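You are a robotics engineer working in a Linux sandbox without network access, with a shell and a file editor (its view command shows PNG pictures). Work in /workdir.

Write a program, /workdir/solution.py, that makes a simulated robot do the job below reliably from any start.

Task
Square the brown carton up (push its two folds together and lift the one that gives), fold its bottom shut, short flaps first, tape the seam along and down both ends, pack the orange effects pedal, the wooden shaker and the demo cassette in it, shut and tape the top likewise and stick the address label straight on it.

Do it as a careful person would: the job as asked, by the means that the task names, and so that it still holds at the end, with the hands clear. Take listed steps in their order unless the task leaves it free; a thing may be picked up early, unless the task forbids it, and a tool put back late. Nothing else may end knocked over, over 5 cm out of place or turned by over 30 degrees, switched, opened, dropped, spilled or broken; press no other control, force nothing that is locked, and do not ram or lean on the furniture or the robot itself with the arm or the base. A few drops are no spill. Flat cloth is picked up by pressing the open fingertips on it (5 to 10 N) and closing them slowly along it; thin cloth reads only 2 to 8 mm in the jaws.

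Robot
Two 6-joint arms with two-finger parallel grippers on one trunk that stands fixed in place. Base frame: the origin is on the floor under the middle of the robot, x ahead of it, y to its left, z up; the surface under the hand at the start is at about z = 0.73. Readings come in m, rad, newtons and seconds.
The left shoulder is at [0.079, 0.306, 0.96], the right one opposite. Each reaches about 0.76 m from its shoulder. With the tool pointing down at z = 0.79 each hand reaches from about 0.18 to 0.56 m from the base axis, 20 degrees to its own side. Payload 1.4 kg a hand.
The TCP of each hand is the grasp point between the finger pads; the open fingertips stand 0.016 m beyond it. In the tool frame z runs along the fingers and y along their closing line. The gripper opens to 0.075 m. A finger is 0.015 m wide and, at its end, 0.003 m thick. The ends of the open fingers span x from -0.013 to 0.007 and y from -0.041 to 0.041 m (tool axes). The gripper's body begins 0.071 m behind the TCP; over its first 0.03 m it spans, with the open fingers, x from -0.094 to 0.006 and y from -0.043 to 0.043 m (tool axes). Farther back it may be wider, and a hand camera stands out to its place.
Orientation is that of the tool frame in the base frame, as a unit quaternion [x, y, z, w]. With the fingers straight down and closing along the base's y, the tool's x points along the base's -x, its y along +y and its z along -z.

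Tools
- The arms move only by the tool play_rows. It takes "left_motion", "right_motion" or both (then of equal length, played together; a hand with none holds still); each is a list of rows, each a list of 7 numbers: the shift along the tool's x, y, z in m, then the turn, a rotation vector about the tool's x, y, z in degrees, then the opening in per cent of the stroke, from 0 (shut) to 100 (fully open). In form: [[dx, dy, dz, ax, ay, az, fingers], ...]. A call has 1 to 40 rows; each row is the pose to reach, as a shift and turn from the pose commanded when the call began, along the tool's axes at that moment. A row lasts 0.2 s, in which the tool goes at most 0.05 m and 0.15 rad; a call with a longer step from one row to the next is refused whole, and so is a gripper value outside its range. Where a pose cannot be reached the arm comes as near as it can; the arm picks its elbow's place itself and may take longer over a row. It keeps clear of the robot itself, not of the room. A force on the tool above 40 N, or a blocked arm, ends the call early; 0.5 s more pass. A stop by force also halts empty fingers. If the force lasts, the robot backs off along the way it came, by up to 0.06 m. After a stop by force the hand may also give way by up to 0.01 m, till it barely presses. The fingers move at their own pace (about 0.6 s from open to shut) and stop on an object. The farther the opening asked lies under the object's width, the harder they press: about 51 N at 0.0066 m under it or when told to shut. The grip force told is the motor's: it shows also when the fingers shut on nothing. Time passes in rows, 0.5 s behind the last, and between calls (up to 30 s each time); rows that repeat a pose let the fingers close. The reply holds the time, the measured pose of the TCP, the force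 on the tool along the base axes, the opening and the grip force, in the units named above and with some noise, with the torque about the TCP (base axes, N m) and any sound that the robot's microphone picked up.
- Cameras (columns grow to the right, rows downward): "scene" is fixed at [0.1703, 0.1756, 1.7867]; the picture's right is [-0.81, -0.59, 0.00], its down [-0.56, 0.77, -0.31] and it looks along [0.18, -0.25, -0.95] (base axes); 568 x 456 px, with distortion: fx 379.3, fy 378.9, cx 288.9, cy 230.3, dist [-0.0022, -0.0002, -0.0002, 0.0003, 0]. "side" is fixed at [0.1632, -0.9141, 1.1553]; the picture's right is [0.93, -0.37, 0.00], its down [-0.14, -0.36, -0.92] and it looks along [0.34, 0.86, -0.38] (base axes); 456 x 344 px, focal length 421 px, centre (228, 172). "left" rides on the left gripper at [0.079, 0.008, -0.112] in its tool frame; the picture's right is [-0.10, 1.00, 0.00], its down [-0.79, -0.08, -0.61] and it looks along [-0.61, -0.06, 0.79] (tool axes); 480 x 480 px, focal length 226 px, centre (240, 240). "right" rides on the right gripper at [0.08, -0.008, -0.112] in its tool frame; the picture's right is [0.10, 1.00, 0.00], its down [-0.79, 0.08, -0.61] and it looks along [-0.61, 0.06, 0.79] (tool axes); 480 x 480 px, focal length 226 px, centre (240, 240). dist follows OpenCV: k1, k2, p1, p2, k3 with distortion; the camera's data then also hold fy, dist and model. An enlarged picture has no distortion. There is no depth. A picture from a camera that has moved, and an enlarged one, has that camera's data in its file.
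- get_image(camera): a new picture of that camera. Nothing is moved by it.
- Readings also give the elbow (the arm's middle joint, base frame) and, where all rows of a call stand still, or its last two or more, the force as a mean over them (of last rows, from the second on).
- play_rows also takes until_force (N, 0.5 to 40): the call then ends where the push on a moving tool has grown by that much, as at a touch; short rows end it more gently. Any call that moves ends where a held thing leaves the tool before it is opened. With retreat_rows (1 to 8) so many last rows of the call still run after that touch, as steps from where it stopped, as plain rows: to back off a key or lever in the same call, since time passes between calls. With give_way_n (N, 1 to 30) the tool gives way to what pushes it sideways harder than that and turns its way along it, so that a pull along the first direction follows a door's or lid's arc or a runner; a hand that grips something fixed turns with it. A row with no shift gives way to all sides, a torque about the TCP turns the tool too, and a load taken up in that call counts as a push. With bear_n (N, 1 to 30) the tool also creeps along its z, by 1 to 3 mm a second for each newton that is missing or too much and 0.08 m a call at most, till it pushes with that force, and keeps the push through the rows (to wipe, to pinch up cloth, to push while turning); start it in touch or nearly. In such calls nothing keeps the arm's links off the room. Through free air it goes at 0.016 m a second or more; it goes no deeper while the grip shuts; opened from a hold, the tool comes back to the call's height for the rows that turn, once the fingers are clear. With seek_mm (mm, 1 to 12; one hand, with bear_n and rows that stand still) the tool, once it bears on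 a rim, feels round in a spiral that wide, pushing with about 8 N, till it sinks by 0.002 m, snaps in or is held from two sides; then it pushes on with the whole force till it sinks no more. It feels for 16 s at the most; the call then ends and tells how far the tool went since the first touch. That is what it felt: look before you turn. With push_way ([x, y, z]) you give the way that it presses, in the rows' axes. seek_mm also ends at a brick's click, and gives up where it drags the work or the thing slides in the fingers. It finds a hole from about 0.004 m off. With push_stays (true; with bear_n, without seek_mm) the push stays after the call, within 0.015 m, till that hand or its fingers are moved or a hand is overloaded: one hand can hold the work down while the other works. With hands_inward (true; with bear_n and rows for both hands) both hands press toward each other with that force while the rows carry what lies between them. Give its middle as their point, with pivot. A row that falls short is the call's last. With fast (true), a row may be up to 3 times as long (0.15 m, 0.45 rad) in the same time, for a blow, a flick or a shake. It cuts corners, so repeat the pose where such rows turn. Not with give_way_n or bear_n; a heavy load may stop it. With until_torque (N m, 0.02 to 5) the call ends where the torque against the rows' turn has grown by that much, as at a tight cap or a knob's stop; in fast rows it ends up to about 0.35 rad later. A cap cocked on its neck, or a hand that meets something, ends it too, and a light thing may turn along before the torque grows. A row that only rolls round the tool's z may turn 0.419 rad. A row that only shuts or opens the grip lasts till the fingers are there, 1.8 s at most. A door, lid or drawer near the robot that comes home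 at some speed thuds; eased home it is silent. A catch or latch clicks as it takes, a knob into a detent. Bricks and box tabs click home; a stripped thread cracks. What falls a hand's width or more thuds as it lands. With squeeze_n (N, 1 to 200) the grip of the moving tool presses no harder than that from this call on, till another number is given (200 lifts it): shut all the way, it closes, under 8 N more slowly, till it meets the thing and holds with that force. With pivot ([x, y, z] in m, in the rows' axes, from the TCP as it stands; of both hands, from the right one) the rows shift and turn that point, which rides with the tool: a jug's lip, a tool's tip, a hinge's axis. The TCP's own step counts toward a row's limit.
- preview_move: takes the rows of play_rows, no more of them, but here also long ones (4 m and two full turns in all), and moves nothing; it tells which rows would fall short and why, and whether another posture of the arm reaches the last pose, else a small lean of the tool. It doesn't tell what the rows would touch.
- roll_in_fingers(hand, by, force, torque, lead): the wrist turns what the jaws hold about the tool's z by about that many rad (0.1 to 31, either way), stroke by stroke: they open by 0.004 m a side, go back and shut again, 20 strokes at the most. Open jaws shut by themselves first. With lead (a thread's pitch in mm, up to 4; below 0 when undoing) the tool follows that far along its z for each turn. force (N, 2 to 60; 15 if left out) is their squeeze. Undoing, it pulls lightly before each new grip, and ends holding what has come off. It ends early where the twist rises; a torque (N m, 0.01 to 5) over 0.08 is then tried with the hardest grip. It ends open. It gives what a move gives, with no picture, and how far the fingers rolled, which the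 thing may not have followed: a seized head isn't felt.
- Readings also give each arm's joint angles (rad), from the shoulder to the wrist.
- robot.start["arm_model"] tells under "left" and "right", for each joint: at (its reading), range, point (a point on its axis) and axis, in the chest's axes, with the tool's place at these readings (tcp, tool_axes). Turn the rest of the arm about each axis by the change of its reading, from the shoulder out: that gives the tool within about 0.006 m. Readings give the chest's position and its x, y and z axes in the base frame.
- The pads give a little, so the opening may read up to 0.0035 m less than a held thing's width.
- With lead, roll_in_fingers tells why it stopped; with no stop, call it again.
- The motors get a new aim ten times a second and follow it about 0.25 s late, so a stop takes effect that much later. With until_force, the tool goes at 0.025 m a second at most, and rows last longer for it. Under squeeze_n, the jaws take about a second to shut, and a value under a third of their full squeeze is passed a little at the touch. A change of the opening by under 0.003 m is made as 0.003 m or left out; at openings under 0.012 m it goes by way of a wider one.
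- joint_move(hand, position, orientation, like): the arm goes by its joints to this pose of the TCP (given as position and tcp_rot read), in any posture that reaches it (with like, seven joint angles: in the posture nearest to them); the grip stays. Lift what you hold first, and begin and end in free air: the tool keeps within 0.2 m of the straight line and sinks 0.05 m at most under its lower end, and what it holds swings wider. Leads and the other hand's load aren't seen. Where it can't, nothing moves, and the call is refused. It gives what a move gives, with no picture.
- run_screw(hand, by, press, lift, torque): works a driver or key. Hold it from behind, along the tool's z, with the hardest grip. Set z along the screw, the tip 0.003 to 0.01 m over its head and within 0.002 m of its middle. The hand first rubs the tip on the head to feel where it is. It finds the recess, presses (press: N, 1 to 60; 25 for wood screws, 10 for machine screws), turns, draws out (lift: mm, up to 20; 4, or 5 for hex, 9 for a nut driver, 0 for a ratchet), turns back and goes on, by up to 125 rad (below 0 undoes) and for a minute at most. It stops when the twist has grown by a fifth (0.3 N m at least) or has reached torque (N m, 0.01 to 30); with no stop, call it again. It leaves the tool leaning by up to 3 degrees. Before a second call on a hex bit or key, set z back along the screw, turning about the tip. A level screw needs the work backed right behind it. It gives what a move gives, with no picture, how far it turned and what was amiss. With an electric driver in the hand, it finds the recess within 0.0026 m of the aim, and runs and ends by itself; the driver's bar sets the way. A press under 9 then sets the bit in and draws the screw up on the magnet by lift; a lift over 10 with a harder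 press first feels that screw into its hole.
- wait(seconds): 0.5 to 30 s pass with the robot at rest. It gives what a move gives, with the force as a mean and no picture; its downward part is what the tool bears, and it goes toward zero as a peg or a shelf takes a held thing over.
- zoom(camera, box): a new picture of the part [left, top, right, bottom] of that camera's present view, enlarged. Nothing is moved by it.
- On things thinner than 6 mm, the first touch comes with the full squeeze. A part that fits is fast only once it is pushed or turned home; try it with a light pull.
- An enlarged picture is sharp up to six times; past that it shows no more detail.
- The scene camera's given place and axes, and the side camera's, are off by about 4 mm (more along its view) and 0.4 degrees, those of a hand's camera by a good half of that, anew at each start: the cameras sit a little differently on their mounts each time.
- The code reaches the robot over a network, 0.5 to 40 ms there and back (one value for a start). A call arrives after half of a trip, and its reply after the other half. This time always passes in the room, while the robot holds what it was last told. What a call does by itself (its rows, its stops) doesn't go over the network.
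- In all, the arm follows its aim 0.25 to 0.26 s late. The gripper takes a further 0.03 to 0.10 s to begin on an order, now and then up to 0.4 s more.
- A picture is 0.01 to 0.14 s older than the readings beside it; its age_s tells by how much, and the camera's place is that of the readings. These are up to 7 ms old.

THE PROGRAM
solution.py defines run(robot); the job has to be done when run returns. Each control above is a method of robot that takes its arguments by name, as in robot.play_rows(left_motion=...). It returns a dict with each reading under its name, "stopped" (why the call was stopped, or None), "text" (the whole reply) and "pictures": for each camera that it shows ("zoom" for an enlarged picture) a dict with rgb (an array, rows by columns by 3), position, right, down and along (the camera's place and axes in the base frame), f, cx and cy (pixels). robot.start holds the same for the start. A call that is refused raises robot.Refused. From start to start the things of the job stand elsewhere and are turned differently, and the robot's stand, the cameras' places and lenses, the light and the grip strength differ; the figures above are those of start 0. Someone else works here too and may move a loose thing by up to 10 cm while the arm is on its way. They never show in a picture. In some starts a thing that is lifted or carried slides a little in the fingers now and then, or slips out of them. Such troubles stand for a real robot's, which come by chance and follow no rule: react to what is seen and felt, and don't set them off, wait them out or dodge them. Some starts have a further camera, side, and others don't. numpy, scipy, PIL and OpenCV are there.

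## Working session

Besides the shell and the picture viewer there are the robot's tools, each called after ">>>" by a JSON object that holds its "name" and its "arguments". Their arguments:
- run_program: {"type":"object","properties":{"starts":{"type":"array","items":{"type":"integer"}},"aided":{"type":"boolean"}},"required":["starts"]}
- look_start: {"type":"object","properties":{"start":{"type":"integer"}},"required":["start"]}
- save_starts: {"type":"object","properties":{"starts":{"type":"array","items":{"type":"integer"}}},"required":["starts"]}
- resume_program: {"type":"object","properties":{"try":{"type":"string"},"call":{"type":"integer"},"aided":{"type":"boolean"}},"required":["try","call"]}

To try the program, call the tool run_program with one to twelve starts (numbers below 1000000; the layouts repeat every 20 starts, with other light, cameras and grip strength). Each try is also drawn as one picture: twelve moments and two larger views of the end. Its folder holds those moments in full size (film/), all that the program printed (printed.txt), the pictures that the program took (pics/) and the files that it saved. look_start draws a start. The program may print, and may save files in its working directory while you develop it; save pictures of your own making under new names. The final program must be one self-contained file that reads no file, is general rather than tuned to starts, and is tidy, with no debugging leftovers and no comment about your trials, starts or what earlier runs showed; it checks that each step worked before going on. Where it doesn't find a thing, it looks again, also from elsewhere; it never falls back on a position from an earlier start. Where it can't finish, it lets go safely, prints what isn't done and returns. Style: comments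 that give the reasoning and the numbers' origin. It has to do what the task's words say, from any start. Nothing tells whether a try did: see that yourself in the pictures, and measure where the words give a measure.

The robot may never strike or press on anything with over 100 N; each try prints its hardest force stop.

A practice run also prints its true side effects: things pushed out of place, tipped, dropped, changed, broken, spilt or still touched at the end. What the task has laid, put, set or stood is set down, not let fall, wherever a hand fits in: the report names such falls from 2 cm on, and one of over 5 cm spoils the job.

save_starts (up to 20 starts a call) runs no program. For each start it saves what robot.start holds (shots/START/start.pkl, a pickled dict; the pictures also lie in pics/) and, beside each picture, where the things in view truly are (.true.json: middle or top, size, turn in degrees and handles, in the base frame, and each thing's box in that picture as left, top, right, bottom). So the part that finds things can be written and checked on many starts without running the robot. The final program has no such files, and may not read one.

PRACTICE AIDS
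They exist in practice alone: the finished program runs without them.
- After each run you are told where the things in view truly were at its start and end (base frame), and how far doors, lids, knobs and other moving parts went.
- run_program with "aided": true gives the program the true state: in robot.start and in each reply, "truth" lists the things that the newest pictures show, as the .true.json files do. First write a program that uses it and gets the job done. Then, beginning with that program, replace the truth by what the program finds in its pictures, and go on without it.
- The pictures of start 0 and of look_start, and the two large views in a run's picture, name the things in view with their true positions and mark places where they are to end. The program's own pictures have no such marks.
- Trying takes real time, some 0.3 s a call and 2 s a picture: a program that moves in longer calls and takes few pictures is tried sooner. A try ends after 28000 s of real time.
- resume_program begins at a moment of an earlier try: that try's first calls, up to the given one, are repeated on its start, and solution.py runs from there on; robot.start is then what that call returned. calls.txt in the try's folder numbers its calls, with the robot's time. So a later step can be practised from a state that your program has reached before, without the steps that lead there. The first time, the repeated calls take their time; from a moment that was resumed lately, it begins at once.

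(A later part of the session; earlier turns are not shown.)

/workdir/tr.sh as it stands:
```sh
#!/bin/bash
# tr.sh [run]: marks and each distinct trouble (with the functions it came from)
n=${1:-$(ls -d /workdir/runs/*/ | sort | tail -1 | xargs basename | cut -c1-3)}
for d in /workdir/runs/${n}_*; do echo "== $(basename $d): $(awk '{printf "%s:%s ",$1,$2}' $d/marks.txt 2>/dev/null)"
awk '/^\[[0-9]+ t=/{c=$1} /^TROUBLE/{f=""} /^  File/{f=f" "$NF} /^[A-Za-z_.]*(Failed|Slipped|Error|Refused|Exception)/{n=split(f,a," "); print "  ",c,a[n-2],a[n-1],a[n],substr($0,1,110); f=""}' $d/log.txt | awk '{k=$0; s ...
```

>>> {"name": "run_program", "arguments": {"starts": [0,1,2,3,4,5,6,7,8,9,13,15], "aided": true}}

```text
start 0: the program ran to its end; ended at 833 s after 390 calls; force stops 1, the hardest at 40 N; side effects: none; picture: runs/095_start0/film.png
truly, at the start (base frame, m): orange effects pedal middle [0.396, -0.019, 0.749], turned 48.0 degrees; brown carton inside top [0.394, -0.234, 0.808], turned -69.0 degrees; wooden shaker middle [0.445, 0.092, 0.748], turned -69.0 degrees; demo cassette middle [0.648, -0.266, 0.765], turned -70.0 degrees; address label middle [0.6, 0.052, 0.805], turned -88.0 degrees; woofer middle [0.365, 0.365, 0.759], turned -90.0 degrees; brass thumb nut middle [0.345, 0.463, 0.737], turned -90.0 degrees; brown carton left bottom flap middle [0.346, -0.22, 0.738], turned to 0.0 degrees (shut 90.0, open 0.0); brown carton front bottom flap middle [0.353, -0.25, 0.732], turned to 0.0 degrees (shut 90.0, open 0.0); brass thumb nut middle [0.4, 0.463, 0.737], turned -90.0 degrees; brown carton back bottom flap middle [0.405, -0.39, 0.741], turned to 0.0 degrees (shut 90.0, open 0.0); woofer ring middle [0.365, 0.245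, 0.735], turned -90.0 degrees; brown carton left wall middle [0.425, -0.19, 0.738], turned to 2.0 degrees (shut 90.0, open 0.0); brown carton right bottom flap middle [0.42, -0.417, 0.734], turned to -0.0 degrees (shut 90.0, open 0.0); brown carton back wall middle [0.489, -0.359, 0.741], turned to 178.0 degrees (shut 90.0, open 0.0); plywood frame middle [0.54, 0.385, 0.742], turned 0.0 degrees
truly, at the end (base frame, m): brown carton middle [0.196, 0.095, 0.847], turned -78.0 degrees; orange effects pedal middle [0.419, 0.006, 0.749], turned 19.0 degrees; brown carton inside top [0.268, 0.11, 0.896], turned -78.0 degrees; wooden shaker middle [0.445, 0.092, 0.748], turned -69.0 degrees; demo cassette middle [0.648, -0.266, 0.765], turned -70.0 degrees; address label middle [0.6, 0.052, 0.805], turned -88.0 degrees; brown carton left wall middle [0.249, 0.216, 0.853], turned to 89.9 degrees (shut 90.0, open 0.0); brown carton left bottom flap middle [0.254, 0.177, 0.895], turned to 95.8 degrees (shut 90.0, open 0.0); brown carton back bottom flap middle [0.312, 0.119, 0.928], turned to 53.0 degrees (shut 90.0, open 0.0); brown carton front bottom flap middle [0.221, 0.1, 0.923], turned to 52.8 degrees (shut 90.0, open 0.0); brown carton left top flap middle [0.254, 0.216, 0.768], turned to 1.3 degrees (shut 90.0, open 0.0); woofer middle [0.365, 0.365, 0.759], turned -90.0 degrees; brown carton back wall middle [0.346, 0.127, 0.857], turned to 90.1 degrees (shut 90.0, open 0.0); woofer ring middle [0.378, 0.254, 0.735], turned -94.0 degrees; brown carton right bottom flap middle [0.283, 0.043, 0.9], turned to 87.2 degrees (shut 90.0, open 0.0); brass thumb nut middle [0.4, 0.463, 0.737], turned -90.0 degrees
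truly, parts that move: brown carton left bottom flap turns from 90 (shut) to 0 (open) degrees: 0 at the start, 0 to 170.8 on the way, 95.8 at the end; brown carton front bottom flap turns from 90 (shut) to 0 (open) degrees: 0 at the start, -0.7 to 90.5 on the way, 52.8 at the end; brown carton back bottom flap turns from 90 (shut) to 0 (open) degrees: 0 at the start, -5.1 to 90.3 on the way, 53 at the end; brown carton left wall turns from 90 (shut) to 0 (open) degrees: 2 at the start, 2 to 132.9 on the way, 89.9 at the end; brown carton right bottom flap turns from 90 (shut) to 0 (open) degrees: -0 at the start, -0 to 137.1 on the way, 87.2 at the end; brown carton back wall turns from 90 (shut) to 0 (open) degrees: 178 at the start, 47.1 to 178 on the way, 90.1 at the end; brown carton right wall turns from 90 (shut) to 0 (open) degrees: 2 at the start, 2 to 132.9 on the way, 89.9 at the end; brown carton left top flap turns from 90 (shut) to 0 (open) degrees: 0 at the start, 0 to 1.3 on the way, 1.3 at the end

start 1: the program ran to its end; ended at 382 s after 142 calls; force stops 0; side effects: none; picture: runs/095_start1/film.png
truly, at the start (base frame, m): brown carton middle [0.369, -0.127, 0.732], turned -85.0 degrees; orange effects pedal middle [0.484, 0.063, 0.749], turned 8.0 degrees; brown carton inside top [0.324, -0.13, 0.808], turned -85.0 degrees; wooden shaker middle [0.323, 0.118, 0.748], turned 21.0 degrees; demo cassette middle [0.591, -0.09, 0.765], turned -116.0 degrees; address label middle [0.591, 0.115, 0.805], turned -70.0 degrees; brown carton front bottom flap middle [0.28, -0.134, 0.732], turned to 0.0 degrees (shut 90.0, open 0.0); brown carton left bottom flap middle [0.282, -0.104, 0.738], turned to 0.0 degrees (shut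 90.0, open 0.0); brown carton left wall middle [0.366, -0.097, 0.738], turned to 2.0 degrees (shut 90.0, open 0.0); brown carton back bottom flap middle [0.293, -0.283, 0.741], turned to 0.0 degrees (shut 90.0, open 0.0); woofer ring middle [0.365, 0.295, 0.735], turned -90.0 degrees; brown carton back wall middle [0.381, -0.276, 0.741], turned to 178.0 degrees (shut 90.0, open 0.0); brown carton right bottom flap middle [0.299, -0.313, 0.734], turned to -0.0 degrees (shut 90.0, open 0.0); brown carton left top flap middle [0.451, -0.089, 0.738], turned to 0.0 degrees (shut 90.0, open 0.0); brown carton front top flap middle [0.457, -0.119, 0.732], turned to 0.0 degrees (shut 90.0, open 0.0); brown carton back top flap middle [0.47, -0.268, 0.741], turned to 0.0 degrees (shut 90.0, open 0.0)
truly, at the end (base frame, m): brown carton middle [0.32, -0.279, 0.732], turned -79.0 degrees; orange effects pedal middle [0.484, 0.063, 0.749], turned 8.0 degrees; brown carton inside top [0.276, -0.288, 0.808], turned -79.0 degrees; wooden shaker middle [0.323, 0.118, 0.748], turned 21.0 degrees; demo cassette middle [0.591, -0.09, 0.765], turned -116.0 degrees; address label middle [0.591, 0.115, 0.805], turned -70.0 degrees; brown carton back bottom flap middle [0.238, -0.327, 0.881], turned to 1.5 degrees (shut 90.0, open 0.0); brown carton back wall middle [0.326, -0.31, 0.882], turned to 102.1 degrees (shut 90.0, open 0.0); brown carton right bottom flap middle [0.259, -0.416, 0.806], turned to -0.0 degrees (shut 90.0, open 0.0); brown carton right wall middle [0.343, -0.4, 0.807], turned to 77.9 degrees (shut 90.0, open 0.0); woofer middle [0.365, 0.415, 0.759], turned -90.0 degrees; brown carton back top flap middle [0.413, -0.293, 0.882], turned to 0.0 degrees (shut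 90.0, open 0.0); brass thumb nut middle [0.345, 0.513, 0.737], turned -90.0 degrees; brown carton right top flap middle [0.426, -0.383, 0.806], turned to 0.1 degrees (shut 90.0, open 0.0); woofer ring middle [0.365, 0.295, 0.735], turned -90.0 degrees; brown carton left bottom flap middle [0.219, -0.206, 0.807], turned to 0.2 degrees (shut 90.0, open 0.0)
truly, parts that move: brown carton front bottom flap turns from 90 (shut) to 0 (open) degrees: 0 at the start, 0 to 1.2 on the way, 1.2 at the end; brown carton left bottom flap turns from 90 (shut) to 0 (open) degrees: 0 at the start, 0 to 0.2 on the way, 0.2 at the end; brown carton left wall turns from 90 (shut) to 0 (open) degrees: 2 at the start, 2 to 135 on the way, 77.9 at the end; brown carton back bottom flap turns from 90 (shut) to 0 (open) degrees: 0 at the start, -6.6 to 1.5 on the way, 1.5 at the end; brown carton back wall turns from 90 (shut) to 0 (open) degrees: 178 at the start, 45 to 178 on the way, 102.1 at the end; brown carton right bottom flap turns from 90 (shut) to 0 (open) degrees: -0 at the start, -0 to -0 on the way, -0 at the end; brown carton left top flap turns from 90 (shut) to 0 (open) degrees: 0 at the start, 0 to 0 on the way, 0 at the end; brown carton front top flap turns from 90 (shut) to 0 (open) degrees: 0 at the start, 0 to 0 on the way, 0 at the end

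start 2: the simulator could not run this start; take another

start 3: the program did not end by itself; ended at 87 s after 73 calls; force stops 0; side effects: none; picture: runs/095_start3/film.png
truly, at the start (base frame, m): orange effects pedal middle [0.465, 0.059, 0.749], turned 99.0 degrees; brown carton inside top [0.38, -0.185, 0.808], turned -90.0 degrees; wooden shaker middle [0.466, -0.027, 0.748], turned 109.0 degrees; demo cassette middle [0.61, -0.137, 0.765], turned -70.0 degrees; address label middle [0.582, 0.065, 0.805], turned -83.0 degrees; woofer middle [0.365, 0.365, 0.759], turned -90.0 degrees; brown carton back bottom flap middle [0.336, -0.335, 0.741], turned to 0.0 degrees (shut 90.0, open 0.0); brass thumb nut middle [0.345, 0.463, 0.737], turned -90.0 degrees; brown carton back wall middle [0.425, -0.335, 0.741], turned to 178.0 degrees (shut 90.0, open 0.0); brown carton right bottom flap middle [0.34, -0.365, 0.734], turned to -0.0 degrees (shut 90.0, open 0.0); brown carton right wall middle [0.425, -0.365, 0.734], turned to 2.0 degrees (shut 90.0, open 0.0); brass thumb nut middle [0.4, 0.463, 0.737], turned -90.0 degrees; brown carton front bottom flap middle [0.336, -0.185, 0.732], turned to 0.0 degrees (shut 90.0, open 0.0); brown carton left bottom flap middle [0.34, -0.155, 0.738], turned to 0.0 degrees (shut 90.0, open 0.0); brown carton back top flap middle [0.514, -0.335, 0.741], turned to 0.0 degrees (shut 90.0, open 0.0); brown carton left wall middle [0.425, -0.155, 0.738], turned to 2.0 degrees (shut 90.0, open 0.0)
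truly, at the end (base frame, m): brown carton middle [0.425, -0.185, 0.732], turned -90.0 degrees; orange effects pedal middle [0.465, 0.059, 0.749], turned 99.0 degrees; brown carton inside top [0.38, -0.185, 0.808], turned -90.0 degrees; wooden shaker middle [0.466, -0.027, 0.748], turned 109.0 degrees; demo cassette middle [0.61, -0.137, 0.765], turned -70.0 degrees; address label middle [0.582, 0.065, 0.805], turned -83.0 degrees; woofer middle [0.365, 0.365, 0.759], turned -90.0 degrees; woofer ring middle [0.365, 0.245, 0.735], turned -90.0 degrees; brass thumb nut middle [0.4, 0.463, 0.737], turned -90.0 degrees; plywood frame middle [0.54, 0.385, 0.742], turned 0.0 degrees; grey baffle middle [0.54, 0.238, 0.741], turned 0.0 degrees; brown carton right bottom flap middle [0.34, -0.365, 0.734], turned to -0.0 degrees (shut 90.0, open 0.0); brown carton back bottom flap middle [0.336, -0.335, 0.741], turned to 0.0 degrees (shut 90.0, open 0.0); red tape gun middle [0.47, -0.515, 0.759], turned 14.0 degrees; speaker back panel middle [0.52, 0.565, 0.788], turned -90.0 degrees; label feeder middle [0.607, 0.068, 0.767], turned -83.0 degrees
truly, parts that move: brown carton back bottom flap turns from 90 (shut) to 0 (open) degrees: 0 at the start, 0 to 0 on the way, 0 at the end; brown carton back wall turns from 90 (shut) to 0 (open) degrees: 178 at the start, 178 to 178 on the way, 178 at the end; brown carton right bottom flap turns from 90 (shut) to 0 (open) degrees: -0 at the start, -0 to -0 on the way, -0 at the end; brown carton right wall turns from 90 (shut) to 0 (open) degrees: 2 at the start, 2 to 2 on the way, 2 at the end; brown carton front bottom flap turns from 90 (shut) to 0 (open) degrees: 0 at the start, 0 to 0 on the way, 0 at the end; brown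 carton left bottom flap turns from 90 (shut) to 0 (open) degrees: 0 at the start, 0 to 0 on the way, 0 at the end; brown carton back top flap turns from 90 (shut) to 0 (open) degrees: 0 at the start, 0 to 0 on the way, 0 at the end; brown carton left wall turns from 90 (shut) to 0 (open) degrees: 2 at the start, 2 to 2 on the way, 2 at the end

start 4: the simulator could not run this start; take another

start 5: the program ran to its end; ended at 1363 s after 662 calls; force stops 0; side effects: none; picture: runs/095_start5/film.png
truly, at the start (base frame, m): brown carton middle [0.475, -0.085, 0.732], turned -90.0 degrees; orange effects pedal middle [0.336, 0.144, 0.749], turned 178.0 degrees; brown carton inside top [0.43, -0.085, 0.808], turned -90.0 degrees; wooden shaker middle [0.465, 0.149, 0.748], turned -112.0 degrees; demo cassette middle [0.665, -0.16, 0.765], turned -88.0 degrees; address label middle [0.6, 0.155, 0.805], turned -90.0 degrees; woofer middle [0.415, 0.465, 0.759], turned -90.0 degrees; brass thumb nut middle [0.395, 0.563, 0.737], turned -90.0 degrees; brown carton front bottom flap middle [0.386, -0.085, 0.732], turned to 0.0 degrees (shut 90.0, open 0.0); brown carton left bottom flap middle [0.39, -0.055, 0.738], turned to 0.0 degrees (shut 90.0, open 0.0); brown carton back bottom flap middle [0.386, -0.235, 0.741], turned to 0.0 degrees (shut 90.0, open 0.0); woofer ring middle [0.415, 0.345, 0.735], turned -90.0 degrees; brown carton right bottom flap middle [0.39, -0.265, 0.734], turned to -0.0 degrees (shut 90.0, open 0.0); brown carton left wall middle [0.475, -0.055, 0.738], turned to 2.0 degrees (shut 90.0, open 0.0); brown carton back wall middle [0.475, -0.235, 0.741], turned to 178.0 degrees (shut 90.0, open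 0.0); brown carton right wall middle [0.475, -0.265, 0.734], turned to 2.0 degrees (shut 90.0, open 0.0)
truly, at the end (base frame, m): brown carton middle [0.487, -0.167, 0.782], turned -59.0 degrees; orange effects pedal middle [0.43, -0.254, 0.757], turned 122.0 degrees; brown carton inside top [0.421, -0.206, 0.738], turned -59.0 degrees; wooden shaker middle [0.406, -0.194, 0.754], turned 122.0 degrees; demo cassette middle [0.424, -0.218, 0.768], turned -149.0 degrees; address label middle [0.399, -0.217, 0.835], turned -149.0 degrees; woofer middle [0.415, 0.465, 0.759], turned -90.0 degrees; woofer ring middle [0.415, 0.345, 0.735], turned -90.0 degrees; brown carton back top flap middle [0.389, -0.229, 0.833], turned to 90.0 degrees (shut 90.0, open 0.0); brown carton back wall middle [0.356, -0.248, 0.782], turned to 91.4 degrees (shut 90.0, open 0.0); brown carton right top flap middle [0.456, -0.267, 0.829], turned to 89.9 degrees (shut 90.0, open 0.0); plywood frame middle [0.59, 0.485, 0.742], turned 0.0 degrees; grey baffle middle [0.59, 0.338, 0.741], turned 0.0 degrees; brown carton right wall middle [0.476, -0.3, 0.782], turned to 88.6 degrees (shut 90.0, open 0.0); brown carton left top flap middle [0.387, -0.148, 0.825], turned to 95.9 degrees (shut 90.0, open 0.0); brown carton front top flap middle [0.454, -0.187, 0.833], turned to 90.2 degrees (shut 90.0, open 0.0)
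truly, parts that move: brown carton front bottom flap turns from 90 (shut) to 0 (open) degrees: 0 at the start, -0.8 to 90.5 on the way, 90 at the end; brown carton left bottom flap turns from 90 (shut) to 0 (open) degrees: 0 at the start, 0 to 172 on the way, 89.7 at the end; brown carton back bottom flap turns from 90 (shut) to 0 (open) degrees: 0 at the start, -4.5 to 90.3 on the way, 90 at the end; brown carton right bottom flap turns from 90 (shut) to 0 (open) degrees: -0 at the start, -0 to 137 on the way, 89.7 at the end; brown carton left wall turns from 90 (shut) to 0 (open) degrees: 2 at the start, 2 to 135 on the way, 88.6 at the end; brown carton back wall turns from 90 (shut) to 0 (open) degrees: 178 at the start, 45 to 178 on the way, 91.4 at the end; brown carton right wall turns from 90 (shut) to 0 (open) degrees: 2 at the start, 2 to 135 on the way, 88.6 at the end; brown carton left top flap turns from 90 (shut) to 0 (open) degrees: 0 at the start, 0 to 168.7 on the way, 95.9 at the end

start 6: the program ran to its end; ended at 760 s after 334 calls; force stops 2, the hardest at 40 N; side effects: none; picture: runs/095_start6/film.png
truly, at the start (base frame, m): brown carton middle [0.387, -0.152, 0.732], turned -118.0 degrees; orange effects pedal middle [0.282, 0.041, 0.749], turned -116.0 degrees; brown carton inside top [0.347, -0.131, 0.808], turned -118.0 degrees; wooden shaker middle [0.301, 0.171, 0.748], turned 129.0 degrees; demo cassette middle [0.56, -0.266, 0.765], turned -91.0 degrees; address label middle [0.473, 0.094, 0.805], turned -119.0 degrees; brown carton back wall middle [0.317, -0.284, 0.741], turned to 178.0 degrees (shut 90.0, open 0.0); brown carton back top flap middle [0.396, -0.326, 0.741], turned to 0.0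 degrees (shut 90.0, open 0.0); brown carton back bottom flap middle [0.238, -0.243, 0.741], turned to 0.0 degrees (shut 90.0, open 0.0); brown carton front top flap middle [0.465, -0.193, 0.732], turned to 0.0 degrees (shut 90.0, open 0.0); brown carton left wall middle [0.401, -0.125, 0.738], turned to 2.0 degrees (shut 90.0, open 0.0); brown carton left top flap middle [0.476, -0.164, 0.738], turned to 0.0 degrees (shut 90.0, open 0.0); brown carton front bottom flap middle [0.308, -0.11, 0.732], turned to 0.0 degrees (shut 90.0, open 0.0); brown carton left bottom flap middle [0.325, -0.085, 0.738], turned to 0.0 degrees (shut 90.0, open 0.0); red tape gun middle [0.432, -0.489, 0.759], turned 20.0 degrees; label feeder middle [0.496, 0.081, 0.767], turned -119.0 degrees
truly, at the end (base frame, m): brown carton middle [0.382, -0.25, 0.843], turned -66.0 degrees; orange effects pedal middle [0.282, 0.041, 0.749], turned -116.0 degrees; brown carton inside top [0.427, -0.23, 0.917], turned -66.0 degrees; wooden shaker middle [0.301, 0.171, 0.748], turned 129.0 degrees; demo cassette middle [0.566, -0.261, 0.738], turned -103.0 degrees; address label middle [0.473, 0.094, 0.805], turned -119.0 degrees; brown carton front bottom flap middle [0.347, -0.266, 0.923], turned to 0.9 degrees (shut 90.0, open 0.0); brown carton right bottom flap middle [0.452, -0.328, 0.953], turned to 0.1 degrees (shut 90.0, open 0.0); woofer ring middle [0.315, 0.295, 0.735], turned -90.0 degrees; woofer middle [0.315, 0.415, 0.759], turned -90.0 degrees; grey baffle middle [0.49, 0.288, 0.741], turned 0.0 degrees; brown carton right wall middle [0.486, -0.312, 0.877], turned to 95.5 degrees (shut 90.0, open 0.0); brown carton left bottom flap middle [0.363, -0.133, 0.953], turned to -0.1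 degrees (shut 90.0, open 0.0); brown carton back bottom flap middle [0.465, -0.196, 0.99], turned to 0.5 degrees (shut 90.0, open 0.0); plywood frame middle [0.49, 0.435, 0.742], turned 0.0 degrees; label feeder middle [0.496, 0.081, 0.767], turned -119.0 degrees
truly, parts that move: brown carton back wall turns from 90 (shut) to 0 (open) degrees: 178 at the start, 45 to 178 on the way, 84.5 at the end; brown carton back top flap turns from 90 (shut) to 0 (open) degrees: 0 at the start, -0.3 to 3 on the way, 0 at the end; brown carton back bottom flap turns from 90 (shut) to 0 (open) degrees: 0 at the start, -6.9 to 12.3 on the way, 0.5 at the end; brown carton front top flap turns from 90 (shut) to 0 (open) degrees: 0 at the start, -1.8 to 1.9 on the way, 0.1 at the end; brown carton left wall turns from 90 (shut) to 0 (open) degrees: 2 at the start, 2 to 135 on the way, 95.5 at the end; brown carton left top flap turns from 90 (shut) to 0 (open) degrees: 0 at the start, -1 to 5.9 on the way, 1.1 at the end; brown carton front bottom flap turns from 90 (shut) to 0 (open) degrees: 0 at the start, 0 to 5.4 on the way, 0.9 at the end; brown carton left bottom flap turns from 90 (shut) to 0 (open) degrees: 0 at the start, -3.7 to 1.4 on the way, -0.1 at the end

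start 7: the program did not end by itself; ended at 90 s after 66 calls; force stops 0; side effects: none; picture: runs/095_start7/film.png
truly, at the start (base frame, m): brown carton middle [0.393, -0.221, 0.732], turned -76.0 degrees; orange effects pedal middle [0.253, -0.033, 0.749], turned -16.0 degrees; brown carton inside top [0.35, -0.232, 0.808], turned -76.0 degrees; wooden shaker middle [0.369, 0.05, 0.748], turned 47.0 degrees; demo cassette middle [0.588, -0.193, 0.765], turned -73.0 degrees; address label middle [0.493, 0.063, 0.805], turned -69.0 degrees; brown carton left bottom flap middle [0.303, -0.213, 0.738], turned to 0.0 degrees (shut 90.0, open 0.0); brown carton front bottom flap middle [0.307, -0.243, 0.732], turned to 0.0 degrees (shut 90.0, open 0.0); brown carton left wall middle [0.385, -0.192, 0.738], turned to 2.0 degrees (shut 90.0, open 0.0); brown carton back bottom flap middle [0.344, -0.388, 0.741], turned to 0.0 degrees (shut 90.0, open 0.0); woofer ring middle [0.315, 0.245, 0.735], turned -90.0 degrees; brown carton back wall middle [0.43, -0.366, 0.741], turned to 178.0 degrees (shut 90.0, open 0.0); brown carton right bottom flap middle [0.355, -0.416, 0.734], turned to -0.0 degrees (shut 90.0, open 0.0); brown carton left top flap middle [0.467, -0.171, 0.738], turned to 0.0 degrees (shut 90.0, open 0.0); label feeder middle [0.517, 0.072, 0.767], turned -69.0 degrees; brown carton front top flap middle [0.479, -0.199, 0.732], turned to 0.0 degrees (shut 90.0, open 0.0)
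truly, at the end (base frame, m): brown carton middle [0.393, -0.221, 0.732], turned -76.0 degrees; orange effects pedal middle [0.253, -0.033, 0.749], turned -16.0 degrees; brown carton inside top [0.35, -0.232, 0.808], turned -76.0 degrees; wooden shaker middle [0.369, 0.05, 0.748], turned 47.0 degrees; demo cassette middle [0.588, -0.193, 0.765], turned -73.0 degrees; address label middle [0.493, 0.063, 0.805], turned -69.0 degrees; brown carton right bottom flap middle [0.355, -0.416, 0.734], turned to -0.0 degrees (shut 90.0, open 0.0); brown carton back bottom flap middle [0.344, -0.388, 0.741], turned to 0.0 degrees (shut 90.0, open 0.0); red tape gun middle [0.422, -0.555, 0.759], turned -5.0 degrees; woofer middle [0.315, 0.365, 0.759], turned -90.0 degrees; brown carton right wall middle [0.438, -0.395, 0.734], turned to 2.0 degrees (shut 90.0, open 0.0); brown carton back wall middle [0.43, -0.366, 0.741], turned to 178.0 degrees (shut 90.0, open 0.0); woofer ring middle [0.315, 0.245, 0.735], turned -90.0 degrees; brown carton front bottom flap middle [0.307, -0.243, 0.732], turned to 0.0 degrees (shut 90.0, open 0.0); brown carton back top flap middle [0.516, -0.344, 0.741], turned to 0.0 degrees (shut 90.0, open 0.0); plywood frame middle [0.49, 0.385, 0.742], turned 0.0 degrees
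truly, parts that move: brown carton left bottom flap turns from 90 (shut) to 0 (open) degrees: 0 at the start, 0 to 0 on the way, 0 at the end; brown carton front bottom flap turns from 90 (shut) to 0 (open) degrees: 0 at the start, 0 to 0 on the way, 0 at the end; brown carton left wall turns from 90 (shut) to 0 (open) degrees: 2 at the start, 2 to 2 on the way, 2 at the end; brown carton back bottom flap turns from 90 (shut) to 0 (open) degrees: 0 at the start, 0 to 0 on the way, 0 at the end; brown carton back wall turns from 90 (shut) to 0 (open) degrees: 178 at the start, 178 to 178 on the way, 178 at the end; brown carton right bottom flap turns from 90 (shut) to 0 (open) degrees: -0 at the start, -0 to -0 on the way, -0 at the end; brown carton left top flap turns from 90 (shut) to 0 (open) degrees: 0 at the start, 0 to 0 on the way, 0 at the end; brown carton front top flap turns from 90 (shut) to 0 (open) degrees: 0 at the start, 0 to 0 on the way, 0 at the end

start 8: the simulator could not run this start; take another

start 9: the program ran to its end; ended at 1460 s after 733 calls; force stops 0; side effects: none; picture: runs/095_start9/film.png
truly, at the start (base frame, m): brown carton middle [0.375, -0.185, 0.732], turned -90.0 degrees; orange effects pedal middle [0.564, -0.095, 0.749], turned -102.0 degrees; brown carton inside top [0.33, -0.185, 0.808], turned -90.0 degrees; wooden shaker middle [0.364, 0.108, 0.748], turned -13.0 degrees; demo cassette middle [0.565, -0.26, 0.765], turned -88.0 degrees; address label middle [0.5, 0.055, 0.805], turned -90.0 degrees; woofer middle [0.315, 0.365, 0.759], turned -90.0 degrees; brass thumb nut middle [0.295, 0.463, 0.737], turned -90.0 degrees; brass thumb nut middle [0.35, 0.463, 0.737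], turned -90.0 degrees; woofer ring middle [0.315, 0.245, 0.735], turned -90.0 degrees; plywood frame middle [0.49, 0.385, 0.742], turned 0.0 degrees; brown carton left bottom flap middle [0.29, -0.155, 0.738], turned to 0.0 degrees (shut 90.0, open 0.0); brown carton front bottom flap middle [0.286, -0.185, 0.732], turned to 0.0 degrees (shut 90.0, open 0.0); brown carton left wall middle [0.375, -0.155, 0.738], turned to 2.0 degrees (shut 90.0, open 0.0); brown carton back bottom flap middle [0.286, -0.335, 0.741], turned to 0.0 degrees (shut 90.0, open 0.0); brown carton back wall middle [0.375, -0.335, 0.741], turned to 178.0 degrees (shut 90.0, open 0.0)
truly, at the end (base frame, m): brown carton middle [0.503, -0.158, 0.782], turned -55.0 degrees; orange effects pedal middle [0.46, -0.24, 0.757], turned -56.0 degrees; brown carton inside top [0.44, -0.202, 0.738], turned -55.0 degrees; wooden shaker middle [0.423, -0.188, 0.754], turned -55.0 degrees; demo cassette middle [0.44, -0.211, 0.768], turned -145.0 degrees; address label middle [0.501, 0.055, 0.805], turned -90.0 degrees; woofer middle [0.315, 0.365, 0.759], turned -90.0 degrees; woofer ring middle [0.315, 0.245, 0.735], turned -90.0 degrees; brown carton back top flap middle [0.409, -0.224, 0.833], turned to 90.1 degrees (shut 90.0, open 0.0); plywood frame middle [0.49, 0.385, 0.742], turned 0.0 degrees; grey baffle middle [0.49, 0.238, 0.741], turned 0.0 degrees; brown carton back wall middle [0.377, -0.246, 0.782], turned to 90.2 degrees (shut 90.0, open 0.0); brown carton left top flap middle [0.401, -0.145, 0.825], turned to 95.8 degrees (shut 90.0, open 0.0); brown carton right top flap middle [0.48, -0.258, 0.829], turned to 89.8 degrees (shut 90.0, open 0.0); brown carton front top flap middle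 [0.472, -0.18, 0.833], turned to 90.1 degrees (shut 90.0, open 0.0); brown carton left wall middle [0.379, -0.114, 0.782], turned to 89.8 degrees (shut 90.0, open 0.0)
truly, parts that move: brown carton left bottom flap turns from 90 (shut) to 0 (open) degrees: 0 at the start, 0 to 167.6 on the way, 89.7 at the end; brown carton front bottom flap turns from 90 (shut) to 0 (open) degrees: 0 at the start, -2.3 to 90.3 on the way, 90 at the end; brown carton left wall turns from 90 (shut) to 0 (open) degrees: 2 at the start, 2 to 135 on the way, 89.8 at the end; brown carton back bottom flap turns from 90 (shut) to 0 (open) degrees: 0 at the start, -4.2 to 90.3 on the way, 90 at the end; brown carton back wall turns from 90 (shut) to 0 (open) degrees: 178 at the start, 45 to 178 on the way, 90.2 at the end; brown carton right bottom flap turns from 90 (shut) to 0 (open) degrees: -0 at the start, -0 to 133.1 on the way, 89.7 at the end; brown carton right wall turns from 90 (shut) to 0 (open) degrees: 2 at the start, 2 to 135 on the way, 89.8 at the end; brown carton left top flap turns from 90 (shut) to 0 (open) degrees: 0 at the start, 0 to 165.6 on the way, 95.8 at the end

start 13: the simulator could not run this start; take another

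start 15: the program ran to its end; ended at 567 s after 250 calls; force stops 0; side effects: none; picture: runs/095_start15/film.png
truly, at the start (base frame, m): brown carton middle [0.398, -0.054, 0.732], turned -85.0 degrees; orange effects pedal middle [0.462, 0.12, 0.749], turned -93.0 degrees; brown carton inside top [0.354, -0.058, 0.808], turned -85.0 degrees; wooden shaker middle [0.32, 0.118, 0.748], turned -128.0 degrees; demo cassette middle [0.649, -0.13, 0.765], turned -113.0 degrees; address label middle [0.577, 0.193, 0.805], turned -112.0 degrees; brown carton front bottom flap middle [0.31, -0.062, 0.732], turned to 0.0 degrees (shut 90.0, open 0.0); brown carton back bottom flap middle [0.323, -0.212, 0.741], turned to 0.0 degrees (shut 90.0, open 0.0); brown carton left bottom flap middle [0.311, -0.032, 0.738], turned to 0.0 degrees (shut 90.0, open 0.0); brown carton back wall middle [0.411, -0.204, 0.741], turned to 178.0 degrees (shut 90.0, open 0.0); brown carton left wall middle [0.395, -0.024, 0.738], turned to 2.0 degrees (shut 90.0, open 0.0); woofer ring middle [0.365, 0.345, 0.735], turned -90.0 degrees; brown carton left top flap middle [0.48, -0.017, 0.738], turned to 0.0 degrees (shut 90.0, open 0.0); brown carton front top flap middle [0.487, -0.046, 0.732], turned to 0.0 degrees (shut 90.0, open 0.0); brown carton back top flap middle [0.5, -0.196, 0.741], turned to 0.0 degrees (shut 90.0, open 0.0); label feeder middle [0.601, 0.184, 0.767], turned -112.0 degrees
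truly, at the end (base frame, m): brown carton middle [0.376, -0.207, 0.856], turned -46.0 degrees; orange effects pedal middle [0.579, -0.352, 0.749], turned -45.0 degrees; brown carton inside top [0.431, -0.154, 0.901], turned -46.0 degrees; wooden shaker middle [0.32, 0.118, 0.748], turned -128.0 degrees; demo cassette middle [0.649, -0.13, 0.765], turned -113.0 degrees; address label middle [0.577, 0.193, 0.805], turned -112.0 degrees; red tape gun middle [0.318, -0.495, 0.759], turned -90.0 degrees; woofer ring middle [0.365, 0.345, 0.735], turned -90.0 degrees; brown carton front bottom flap middle [0.376, -0.208, 0.945], turned to -1.4 degrees (shut 90.0, open 0.0); woofer middle [0.365, 0.465, 0.759], turned -90.0 degrees; brown carton left bottom flap middle [0.357, -0.076, 0.941], turned to 0.0 degrees (shut 90.0, open 0.0); brass thumb nut middle [0.345, 0.563, 0.737], turned -90.0 degrees; brown carton front top flap middle [0.377, -0.206, 0.768], turned to 1.2 degrees (shut 90.0, open 0.0); grey baffle middle [0.54, 0.338, 0.741], turned 0.0 degrees; brass thumb nut middle [0.4, 0.563, 0.737], turned -90.0 degrees; brown carton right bottom flap middle [0.479, -0.203, 0.912], turned to 76.7 degrees (shut 90.0, open 0.0)
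truly, parts that move: brown carton front bottom flap turns from 90 (shut) to 0 (open) degrees: 0 at the start, -2.1 to 0.5 on the way, -1.4 at the end; brown carton back bottom flap turns from 90 (shut) to 0 (open) degrees: 0 at the start, -4.4 to 0.9 on the way, 0.8 at the end; brown carton left bottom flap turns from 90 (shut) to 0 (open) degrees: 0 at the start, 0 to 0 on the way, 0 at the end; brown carton back wall turns from 90 (shut) to 0 (open) degrees: 178 at the start, 45 to 178 on the way, 89.4 at the end; brown carton left wall turns from 90 (shut) to 0 (open) degrees: 2 at the start, 2 to 135 on the way, 90.6 at the end; brown carton left top flap turns from 90 (shut) to 0 (open) degrees: 0 at the start, 0 to 0 on the way, 0 at the end; brown carton front top flap turns from 90 (shut) to 0 (open) degrees: 0 at the start, 0 to 2.5 on the way, 1.2 at the end; brown carton back top flap turns from 90 (shut) to 0 (open) degrees: 0 at the start, 0 to 0.5 on the way, 0.5 at the end
```

```bash
cd /workdir; ./tr.sh 095 8; tail -5 runs/095_start3/printed.txt runs/095_start7/printed.txt; tail -5 runs/095_start3/log.txt runs/095_start7/log.txt; ls runs | tail -14; free -g; nproc; tail -8 /tmp/d1.txt
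```

```text
== 095_start0: survey:66 square:126 stand:138 close1:253 
   [342 seal tape arrange a_base.Failed: there is no room for the hands
== 095_start1: survey:66 square:105 
   [131 stand stand_up arrange a_base.Failed: there is no room for the hands
== 095_start13: survey:65 
== 095_start15: survey:67 square:141 stand:169 
   [239 fold plan_fold arrange a_base.Failed: there is no room for the hands
== 095_start2: 
== 095_start3: 
== 095_start4: 
== 095_start5: survey:66 square:105 stand:116 close1:228 seal1:317 turn:340 pedal:360 shaker:399 cassette:431 close2:520 seal2:595 
   [647 attempt label track a_base.Failed: the carton does not lie or stand as it should
   [654  attempt track a_base.Failed: the carton does not lie or stand as it should
   [661 f attempt track a_base.Failed: the carton does not lie or stand as it should
== 095_start6: survey:66 square:305 
   [177 attempt <lambda> square a_base.Failed: the carton does not open
   [319 stand stand_up track a_base.Failed: the carton does not lie or stand as it should
   [326  attempt track a_base.Failed: the carton does not lie or stand as it should
   [333 f attempt track a_base.Failed: the carton does not lie or stand as it should
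== 095_start7: survey:65 
== 095_start8: 
== 095_start9: survey:67 square:106 stand:117 close1:229 seal1:320 turn:334 pedal:354 shaker:375 cassette:400 close2:493 seal2:568 
   [618  attempt label a_base.Failed: the label is not straight on the carton
   [731 f attempt label a_base.Failed: the label is not straight on the carton
094_start17
094_start6
095_start0
095_start1
095_start13
095_start15
095_start2
095_start3
095_start4
095_start5
095_start6
095_start7
095_start8
095_start9
               total        used        free      shared  buff/cache   available
Mem:               3           0           3           0           0           3
Swap:              0           0           0
2
   !! out of reach ['left'] -0.1
4:0 ok 86s |square spread0.06,0.0,0 |stand @(400,-160,-62) |close1 drag->(440,-180,-54) |seal1 pe gun:r3.94->(460,-420,45) |turn drag->(420,-140,-54) @(420,-140,-54) |pedal  pedal:l3.37->(400,140,60) |shaker shaker:l3.64->(320,180,75) |cassette ssette:l1.18->(320,40,45) |tidy pe gun:r3.0->(440,-419,15)
7:0 ok 79s |square pe gun:r2.42->(560,-600,15) spread0.09,0.0,0 |stand @(420,-240,-58) |close1 [arr 0.16] |seal1 pe gun:r3.42->(500,-540,45) |turn @(409,-245,-58) |tidy pe gun:r2.86->(423,-554,-5)
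9:0 ok 91s |square spread0.06,0.0,0 |stand @(400,-240,-62) |seal1 pe gun:r3.97->(420,-580,30) |turn drag->(400,-220,-62) @(400,-220,-62) |pedal  pedal:r1.8->(540,-400,75) |cassette uncover3.48/2.55/1.0 drag->(340,-280,-60) |close2 drag->(440,-200,-54) |tidy pe gun:r3.0->(425,-571,9)
10:0 ok 81s |square spread0.09,-0.04,0 |stand @(440,-200,-58) |seal1 pe gun:r3.53->(540,-500,45) |turn @(429,-205,-58) |shaker shaker:l3.79->(440,100,60) |cassette ssette:r1.98->(400,60,-30) |tidy pe gun:r2.85->(646,-513,-2)
   !! out of reach ['right'] -0.02
15:0 ok 99s |square  pedal:r2.59->(580,-360,45) pe gun:r4.13->(320,-500,-90) spread0.06,0.0,0 |stand @(440,-180,-54) |close1 [arr 0.16] |turn @(429,-185,-54) |cassette uncover2.55/1.55/1.0 drag->(380,-220,-50) ssette:r2.88->(480,-80,-45) |close2 drag->(440,-200,-50) [arr 0.16] |tidy pe gun:r3.0->(439,-470,11)
17:0 ok 86s |square spread0.06,0.0,0 |stand @(400,-260,-62) |seal1 pe gun:r3.91->(400,-540,30) |turn drag->(420,-260,-62) @(420,-260,-62) |shaker shaker:l3.94->(280,140,75) |cassette ssette:r1.94->(380,0,-30) |tidy pe gun:r3.0->(422,-527,9)awk: fatal: cannot open file `/workdir/runs/095_start2/log.txt' for reading: No such file or directory
awk: fatal: cannot open file `/workdir/runs/095_start3/log.txt' for reading: No such file or directory
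awk: fatal: cannot open file `/workdir/runs/095_start4/log.txt' for reading: No such file or directory
awk: fatal: cannot open file `/workdir/runs/095_start8/log.txt' for reading: No such file or directory
tail: option used in invalid context -- 5
tail: option used in invalid context -- 5
```

```bash
cd /workdir; dmesg 2>/dev/null | tail -5; cat /sys/fs/cgroup/memory.events 2>/dev/null; cat /sys/fs/cgroup/memory.max 2>/dev/null; for s in 3 7; do echo "-- $s"; tail -n 4 runs/095_start$s/printed.txt; tail -n 3 runs/095_start$s/calls.txt | cut -c1-150; done; cat src/b_body.py; cat t/dry.py
```

```text
-- 3
71 86.8 s zoom
72 86.9 s zoom
73 87.0 s zoom
-- 7
64 89.3 s get_image
65 90.4 s wait
66 90.4 s zoom
from a_base import *

# Each hand's camera in its tool frame, from the robot's description.
CAMERA = {hand: Pose((0.0795, 0.008 * side, -0.112), aim(vec(-0.61, -0.06 * side, 0.79), vec(-0.1 * side, 1, 0)))
          for hand, side in zip(HANDS, (1, -1))}


class View:
    """A picture with its camera: maps between pixels and the base frame."""

    def __init__(self, data, correction=Pose()):
        self.rgb = np.ascontiguousarray(data["rgb"])
        self.size = vec(*self.rgb.shape[1::-1])
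        self.given = Pose(data["position"], aim(data["along"], np.array(data["right"], float)))
        self.pose = correction * self.given
        self.f = vec(data["f"], data.get("fy", data["f"]))
        self.c = vec(data["cx"], data["cy"])
        self.dist = np.array(data.get("dist", np.zeros(5)), float)

    def pixel(self, points):
        d = (points - self.pose.p) @ self.pose.R
        xy = d[..., :2] / np.maximum(d[..., 2:], 1e-3)
        if self.dist.any():
            k1, k2, p1, p2, k3 = self.dist
            x, y = xy[..., 0], xy[..., 1]
            r2 = np.minimum(x * x + y * y, 1.5)
            radial = 1 + r2 * (k1 + r2 * (k2 + r2 * k3))
            xy = np.stack([x * radial + 2 * p1 * x * y + p2 * (r2 + 2 * x * x),
                           y * radial + p1 * (r2 + 2 * y * y) + 2 * p2 * x * y], -1)
        return xy * self.f + self.c - 0.5

    def ray(self, pixels):
        xy = (np.asarray(pixels, float) + 0.5 - self.c) / self.f
        if self.dist.any():
            xy = cv2.undistortPoints(xy.reshape(-1, 1, 2), np.eye(3), self.dist).reshape(xy.shape)
        return np.concatenate([xy, np.ones_like(xy[..., :1])], -1) @ self.pose.R.T

    def hit(self, pixels, z):
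        """Where the pixels' rays meet the level z."""
        d = self.ray(pixels)
        return self.pose.p + d * ((z - self.pose.p[2]) / d[..., 2:])


class Body:
    """The robot's controls in absolute, corrected poses. Keeps track of the commanded pose of each hand.

    `read` is each arm as its motors tell it, `arm` as it truly is; they are alike until the calibration.
    """

    def __init__(self, robot):
        self.robot = robot
        self.state = dict(robot.start)
        chest = Pose(self.state["chest position"], np.array(self.state["chest axes"]).T)
        self.read = {h: Kinematics(robot.start["arm_model"][h], chest) for h in HANDS}
        self.arm = dict(self.read)
        self.mounts = {camera: Pose() for camera in HANDS + ("scene",)}  # how each camera is off
        self.cmd = {h: self.pose(h) for h in HANDS}
        self.grip = {h: 0.075 for h in HANDS}

    def call(self, name, **arguments):
        reply = getattr(self.robot, name)(**arguments)
        self.state.update(reply)
        return reply

    def joints(self, hand):
        return np.array(self.state[hand + "_joint angles"])[Kinematics.REAL]

    def correction(self, hand, q, mount=Pose()):
        """The motion from where the tool (or what is mounted on it) is read at these angles to where it is."""
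        return self.arm[hand].chain(q)[0] * mount * self.read[hand].chain(q)[0].inv()

    def pose(self, hand):
        told = Pose(self.state[hand + "_position"], Rotation.from_quat(self.state[hand + "_tcp_rot"]).as_matrix())
        return self.correction(hand, self.joints(hand)) * told

    def force(self, hand):
        return np.array(self.state[hand + "_force"])

    def width(self, hand):
        return self.state[hand + "_grip_width"]

    def view(self, camera, data):
        mount = self.mounts[camera]
        return View(data, self.correction(camera, self.joints(camera), mount) if camera in HANDS else mount)

    def wait(self, seconds=0.5):
        self.call("wait", seconds=seconds)

    def move(self, paths, speed=0.15, spin=35.0, hold=0, **options):
        """Lead the hands through their lists of poses (m/s, degrees/s); both keep in step.

        A number in a list is a new opening in m. Returns why the move was stopped, or None.
        """
        paths = {h: list(p) if isinstance(p, (list, tuple)) else [p] for h, p in paths.items()}
        now = {h: (self.cmd[h], self.grip[h]) for h in paths}
        rows = []
        for k in range(max(len(p) for p in paths.values())):
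            goal, count = dict(now), 1
            for h, path in paths.items():
                if k < len(path) and isinstance(path[k], Pose):
                    goal[h] = (path[k], now[h][1])
                    far, angle = now[h][0].gap(path[k])
                    # A row lasts 0.2 s and may go 0.05 m and 0.15 rad, of which the correction may take a little.
                    count = max(count, int(np.ceil(max(far / min(0.2 * speed, 0.045),
                                                       angle / min(0.2 * spin * DEG, 0.135)) - 1e-6)))
                elif k < len(path):
                    goal[h] = (now[h][0], float(np.clip(path[k], 0, 0.075)))
            rows += [{h: (now[h][0].toward(goal[h][0], i / count), goal[h][1]) for h in paths}
                     for i in range(1, count + 1)]
            now = goal
        rows += [now] * hold
        for first in range(0, len(rows), 40):
            stopped = self.play(rows[first:first + 40], options)
            if stopped:
                return stopped
        return None

    def glide(self, paths, **options):
        """A move that nothing should stop."""
        stopped = self.move(paths, **options)
        if stopped:
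            raise (Slipped if "held thing" in stopped else Failed)(f"a move was stopped: {stopped}")

    def motions(self, rows):
        """Rows of {hand: (pose, opening)} as the robot takes them."""
        motions = {}
        for h in rows[0]:
            poses = Pose.stack([self.cmd[h]] + [row[h][0] for row in rows])
            told = self.correction(h, self.arm[h].solve(poses)[0]).inv() * poses
            steps = told[0].inv() * told[1:]
            openings = [row[h][1] / 0.00075 for row in rows]
            motions[h + "_motion"] = np.column_stack([steps.p, rotvec(steps.R) / DEG, np.clip(openings, 0, 100)]).tolist()
        return motions

    def allowed(self, paths):
        """Whether the robot would let the hands go through these equally long lists of poses."""
        rows = [{h: (pose, self.grip[h]) for h, pose in zip(paths, poses)} for poses in zip(*paths.values())]
        return "fall short" not in self.robot.preview_move(**self.motions(rows))["text"]

    def play(self, rows, options):
        reply = self.call("play_rows", **self.motions(rows), **options)
        stopped = reply["stopped"]
        found = re.search(r"row (\d+)", stopped or "")
        k = min(int(found.group(1)), len(rows)) - 1 if found else len(rows) - 1
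        for h in rows[0]:
            start, (end, self.grip[h]) = rows[k - 1][h][0] if k else self.cmd[h], rows[k][h]
            if stopped and "now the measured one" in reply["text"]:
                end = self.pose(h)
            elif stopped:
                # The command is left on the stopped row's line, as far along as the tool got.
                line = end.p - start.p
                share = (self.pose(h).p - start.p) @ line / max(line @ line, 1e-8)
                end = start.toward(end, float(np.clip(share, -3, 1)))
            self.cmd[h] = end
        return stopped
"""Planning-only run: python3 dry.py layout[:seed] ...   (V=1 for the whole log)"""
import os
os.environ['OPENBLAS_NUM_THREADS']=os.environ['OMP_NUM_THREADS']='1'
from ckl import *
import traceback, copy
import q_job
from q_job import *
q_job.traceback=traceback
V=int(os.environ.get('V',0))
OUT=[]
def P(f): x=place_of(f); return f'({x[0]*1000:.0f},{x[1]*1000:.0f},{x[2]:.0f})'
def lg(*a):
    if V>1 or V and a[0] in('arrange','places','fold','spread','stand','anchor','holder','stow','label','swing'): print('    ',*a)
    if a[0]=='shift': OUT.append(f'{a[1][-6:]}:{a[2][0]}{a[3]}->({a[5][0]*1000:.0f},{a[5][1]*1000:.0f},{a[5][2]:.0f})')
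    if a[0]=='uncover': OUT.append(f'uncover{a[1]}/{a[2]}/{a[3]}')
    if a[0]=='spread': OUT.append(f'spread{a[4]},{a[5]},{a[6]}')
    if a[0]=='drag': OUT.append(f'drag->({a[2][0]*1000:.0f},{a[2][1]*1000:.0f},{a[2][2]:.0f})')
    if a[0]=='arrange' and a[2]<0.2: OUT.append(f'[{sys._getframe(2).f_code.co_name} {a[2]}]')
    if a[0]=='anchor' and a[1][0]<0.1: OUT.append(f'[anchor {a[1][0]}]')
    if a[0]=='holder' and a[1]<0.2: OUT.append(f'[holder {a[1]}]')
    if a[0]=='stow' and a[4]<0.2: OUT.append(f'[stow {a[4]}]')
builtins.log=lg; builtins.carton_truth=lambda b:''
_push=Kinematics.pushing
class Dry(Worker):
    def move(s,paths,**o):
        paths={h:[getattr(p,'true',p) for p in (v if isinstance(v,(list,tuple)) else [v])] for h,v in paths.items()}
        return super().move(paths,**o)
    def force(s,h): return vec(0,0,5)
    def land(s,h,p): s.move({h:p}); return 0.0
    def allowed(s,p): return True
    def taped(s): s.tape_look=vec(2,0); return True
    def seam_contrast(s): return np.zeros((5,2))
    def labelled(s): return True
    def look(s,*a): return types.SimpleNamespace(view=types.SimpleNamespace(rgb=0))
    def label_hangs(s,*a): return True
    def jog(s,mm,deg):
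        c=s.carton; c.frame=c.frame*Pose(np.r_[s.noise.normal(size=2)*mm/1000*s.nz,0],turn(UP,s.noise.normal()*deg*s.nz))
    def spread(s,q): super().spread(q); s.jog(8,3)
    def stand_up(s,*a): super().stand_up(*a); s.jog(8,3)
    def fold(s,k): r=super().fold(k); s.jog(5,2); return r
    def tape(s): super().tape(); s.jog(8,3)
    def swing(s,p):
        super().swing(p); s.jog(8,2)
        if s.lie: s.carton.frame*=Pose((0,-0.11,0)); s.carton.reshape(stance='lying')
def pushing(self,pose,*loads):
    c=_push(self,pose,*loads); c.true=pose; return c
Kinematics.pushing=pushing
def state(n):
    run,ground,things=pickle.load(open(f'/workdir/st/{n}.pkl','rb'))
    b=load(run,'survey',Dry); b.ground,b.things,b.carton=ground,things,things['carton']; return b
def why(b,hand,pose,opening,near):
    arm=b.arm[hand]; q,m=arm.solve(pose); balls=arm_balls(arm,q,b.carried(hand,opening))
    r={f"{o.name}.{i}:":float(clearance(balls,[o])/0.03) for i,o in enumerate(b.fixed()+b.trunk)}; r['core']=float(clearance(placed(GUARD,pose),b.core)/0.03)
    r[f'joint{np.minimum(q-arm.low,arm.high-q).argmin()}']=float(m/0.35); r['near']=float(b.ease(hand,pose,[],[BENCH_TOP]+near,opening))+1e-6
    k=min(r,key=r.get); return f'{hand[0]}:{k}{r[k]:.2f}'
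_arr=Handler.arrange
def arr(s,stations,liking,swept=None):
    worth,ease=s.judge(stations,swept); k=int((worth+liking).argmax())
    if ease[k]<0.15: OUT.append('{'+' '.join(why(s,h,p[k],w,n) for h,p,w,n in stations)+('' if swept is None else ' swept '+str(min((round(float(clearance(swept[k],[o]))/0.03,2),o.name) for o in s.fixed()+s.trunk)))+'}')
    return _arr(s,stations,liking,swept)
Handler.arrange=arr
_tv=Mover.travel
def tv(s,hand,goal,obstacles,speed=0.24):
    try: return _tv(s,hand,goal,obstacles,speed)
    except Failed:
        for p in (s.cmd[hand],goal):
            q,m=s.arm[hand].solve(p); B=arm_balls(s.arm[hand],q,s.carried(hand))
            r=sorted((round(1000*float(clearance(B,[o]))),o.name) for o in list(obstacles)+s.trunk+[s.other(hand)])
            OUT.append(f'<{np.round(q,1)} m{m:.2f} {r[:2]} core {1000*clearance(placed(GUARD,p),s.core):.0f}>')
        raise
Mover.travel=tv
TAGS='survey square stand close1 seal1 turn pedal shaker cassette close2 seal2 label tidy'.split()
def dry(n,seed=0,upto=None):
    b=state(n)
    if b is None: return
    b.noise=np.random.default_rng(seed); b.nz=seed>0; b.lie=seed%3==2; t=time.time(); OUT.clear(); ok=True
    if V: print({k:P(v.frame) for k,v in b.things.items()})
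    for tag,(_,step) in list(zip(TAGS,b.steps()))[1:]:
        if tag==upto: return b
        m=len(OUT)
        if V: print('  ',tag)
        try: step()
        except Exception as e:
            OUT.append('FAILED '+' '.join(f.name for f in traceback.extract_tb(e.__traceback__)[-4:])+': '+str(e)); ok=False
            if V: traceback.print_exc()
        if tag in('stand','turn') or not ok: OUT.append('@'+P(b.carton.frame))
        if len(OUT)>m: OUT.insert(m,'|'+tag)
        if not ok: break
    print(f'{n}:{seed} {"ok" if ok else "BAD"} {time.time()-t:.0f}s',*OUT,flush=True)
    return b
def one(a): dry(*map(int,a.split(':')))
if __name__=='__main__':
    from multiprocessing import Pool
    with Pool(2) as p: p.map(one,sys.argv[1:],1)
```

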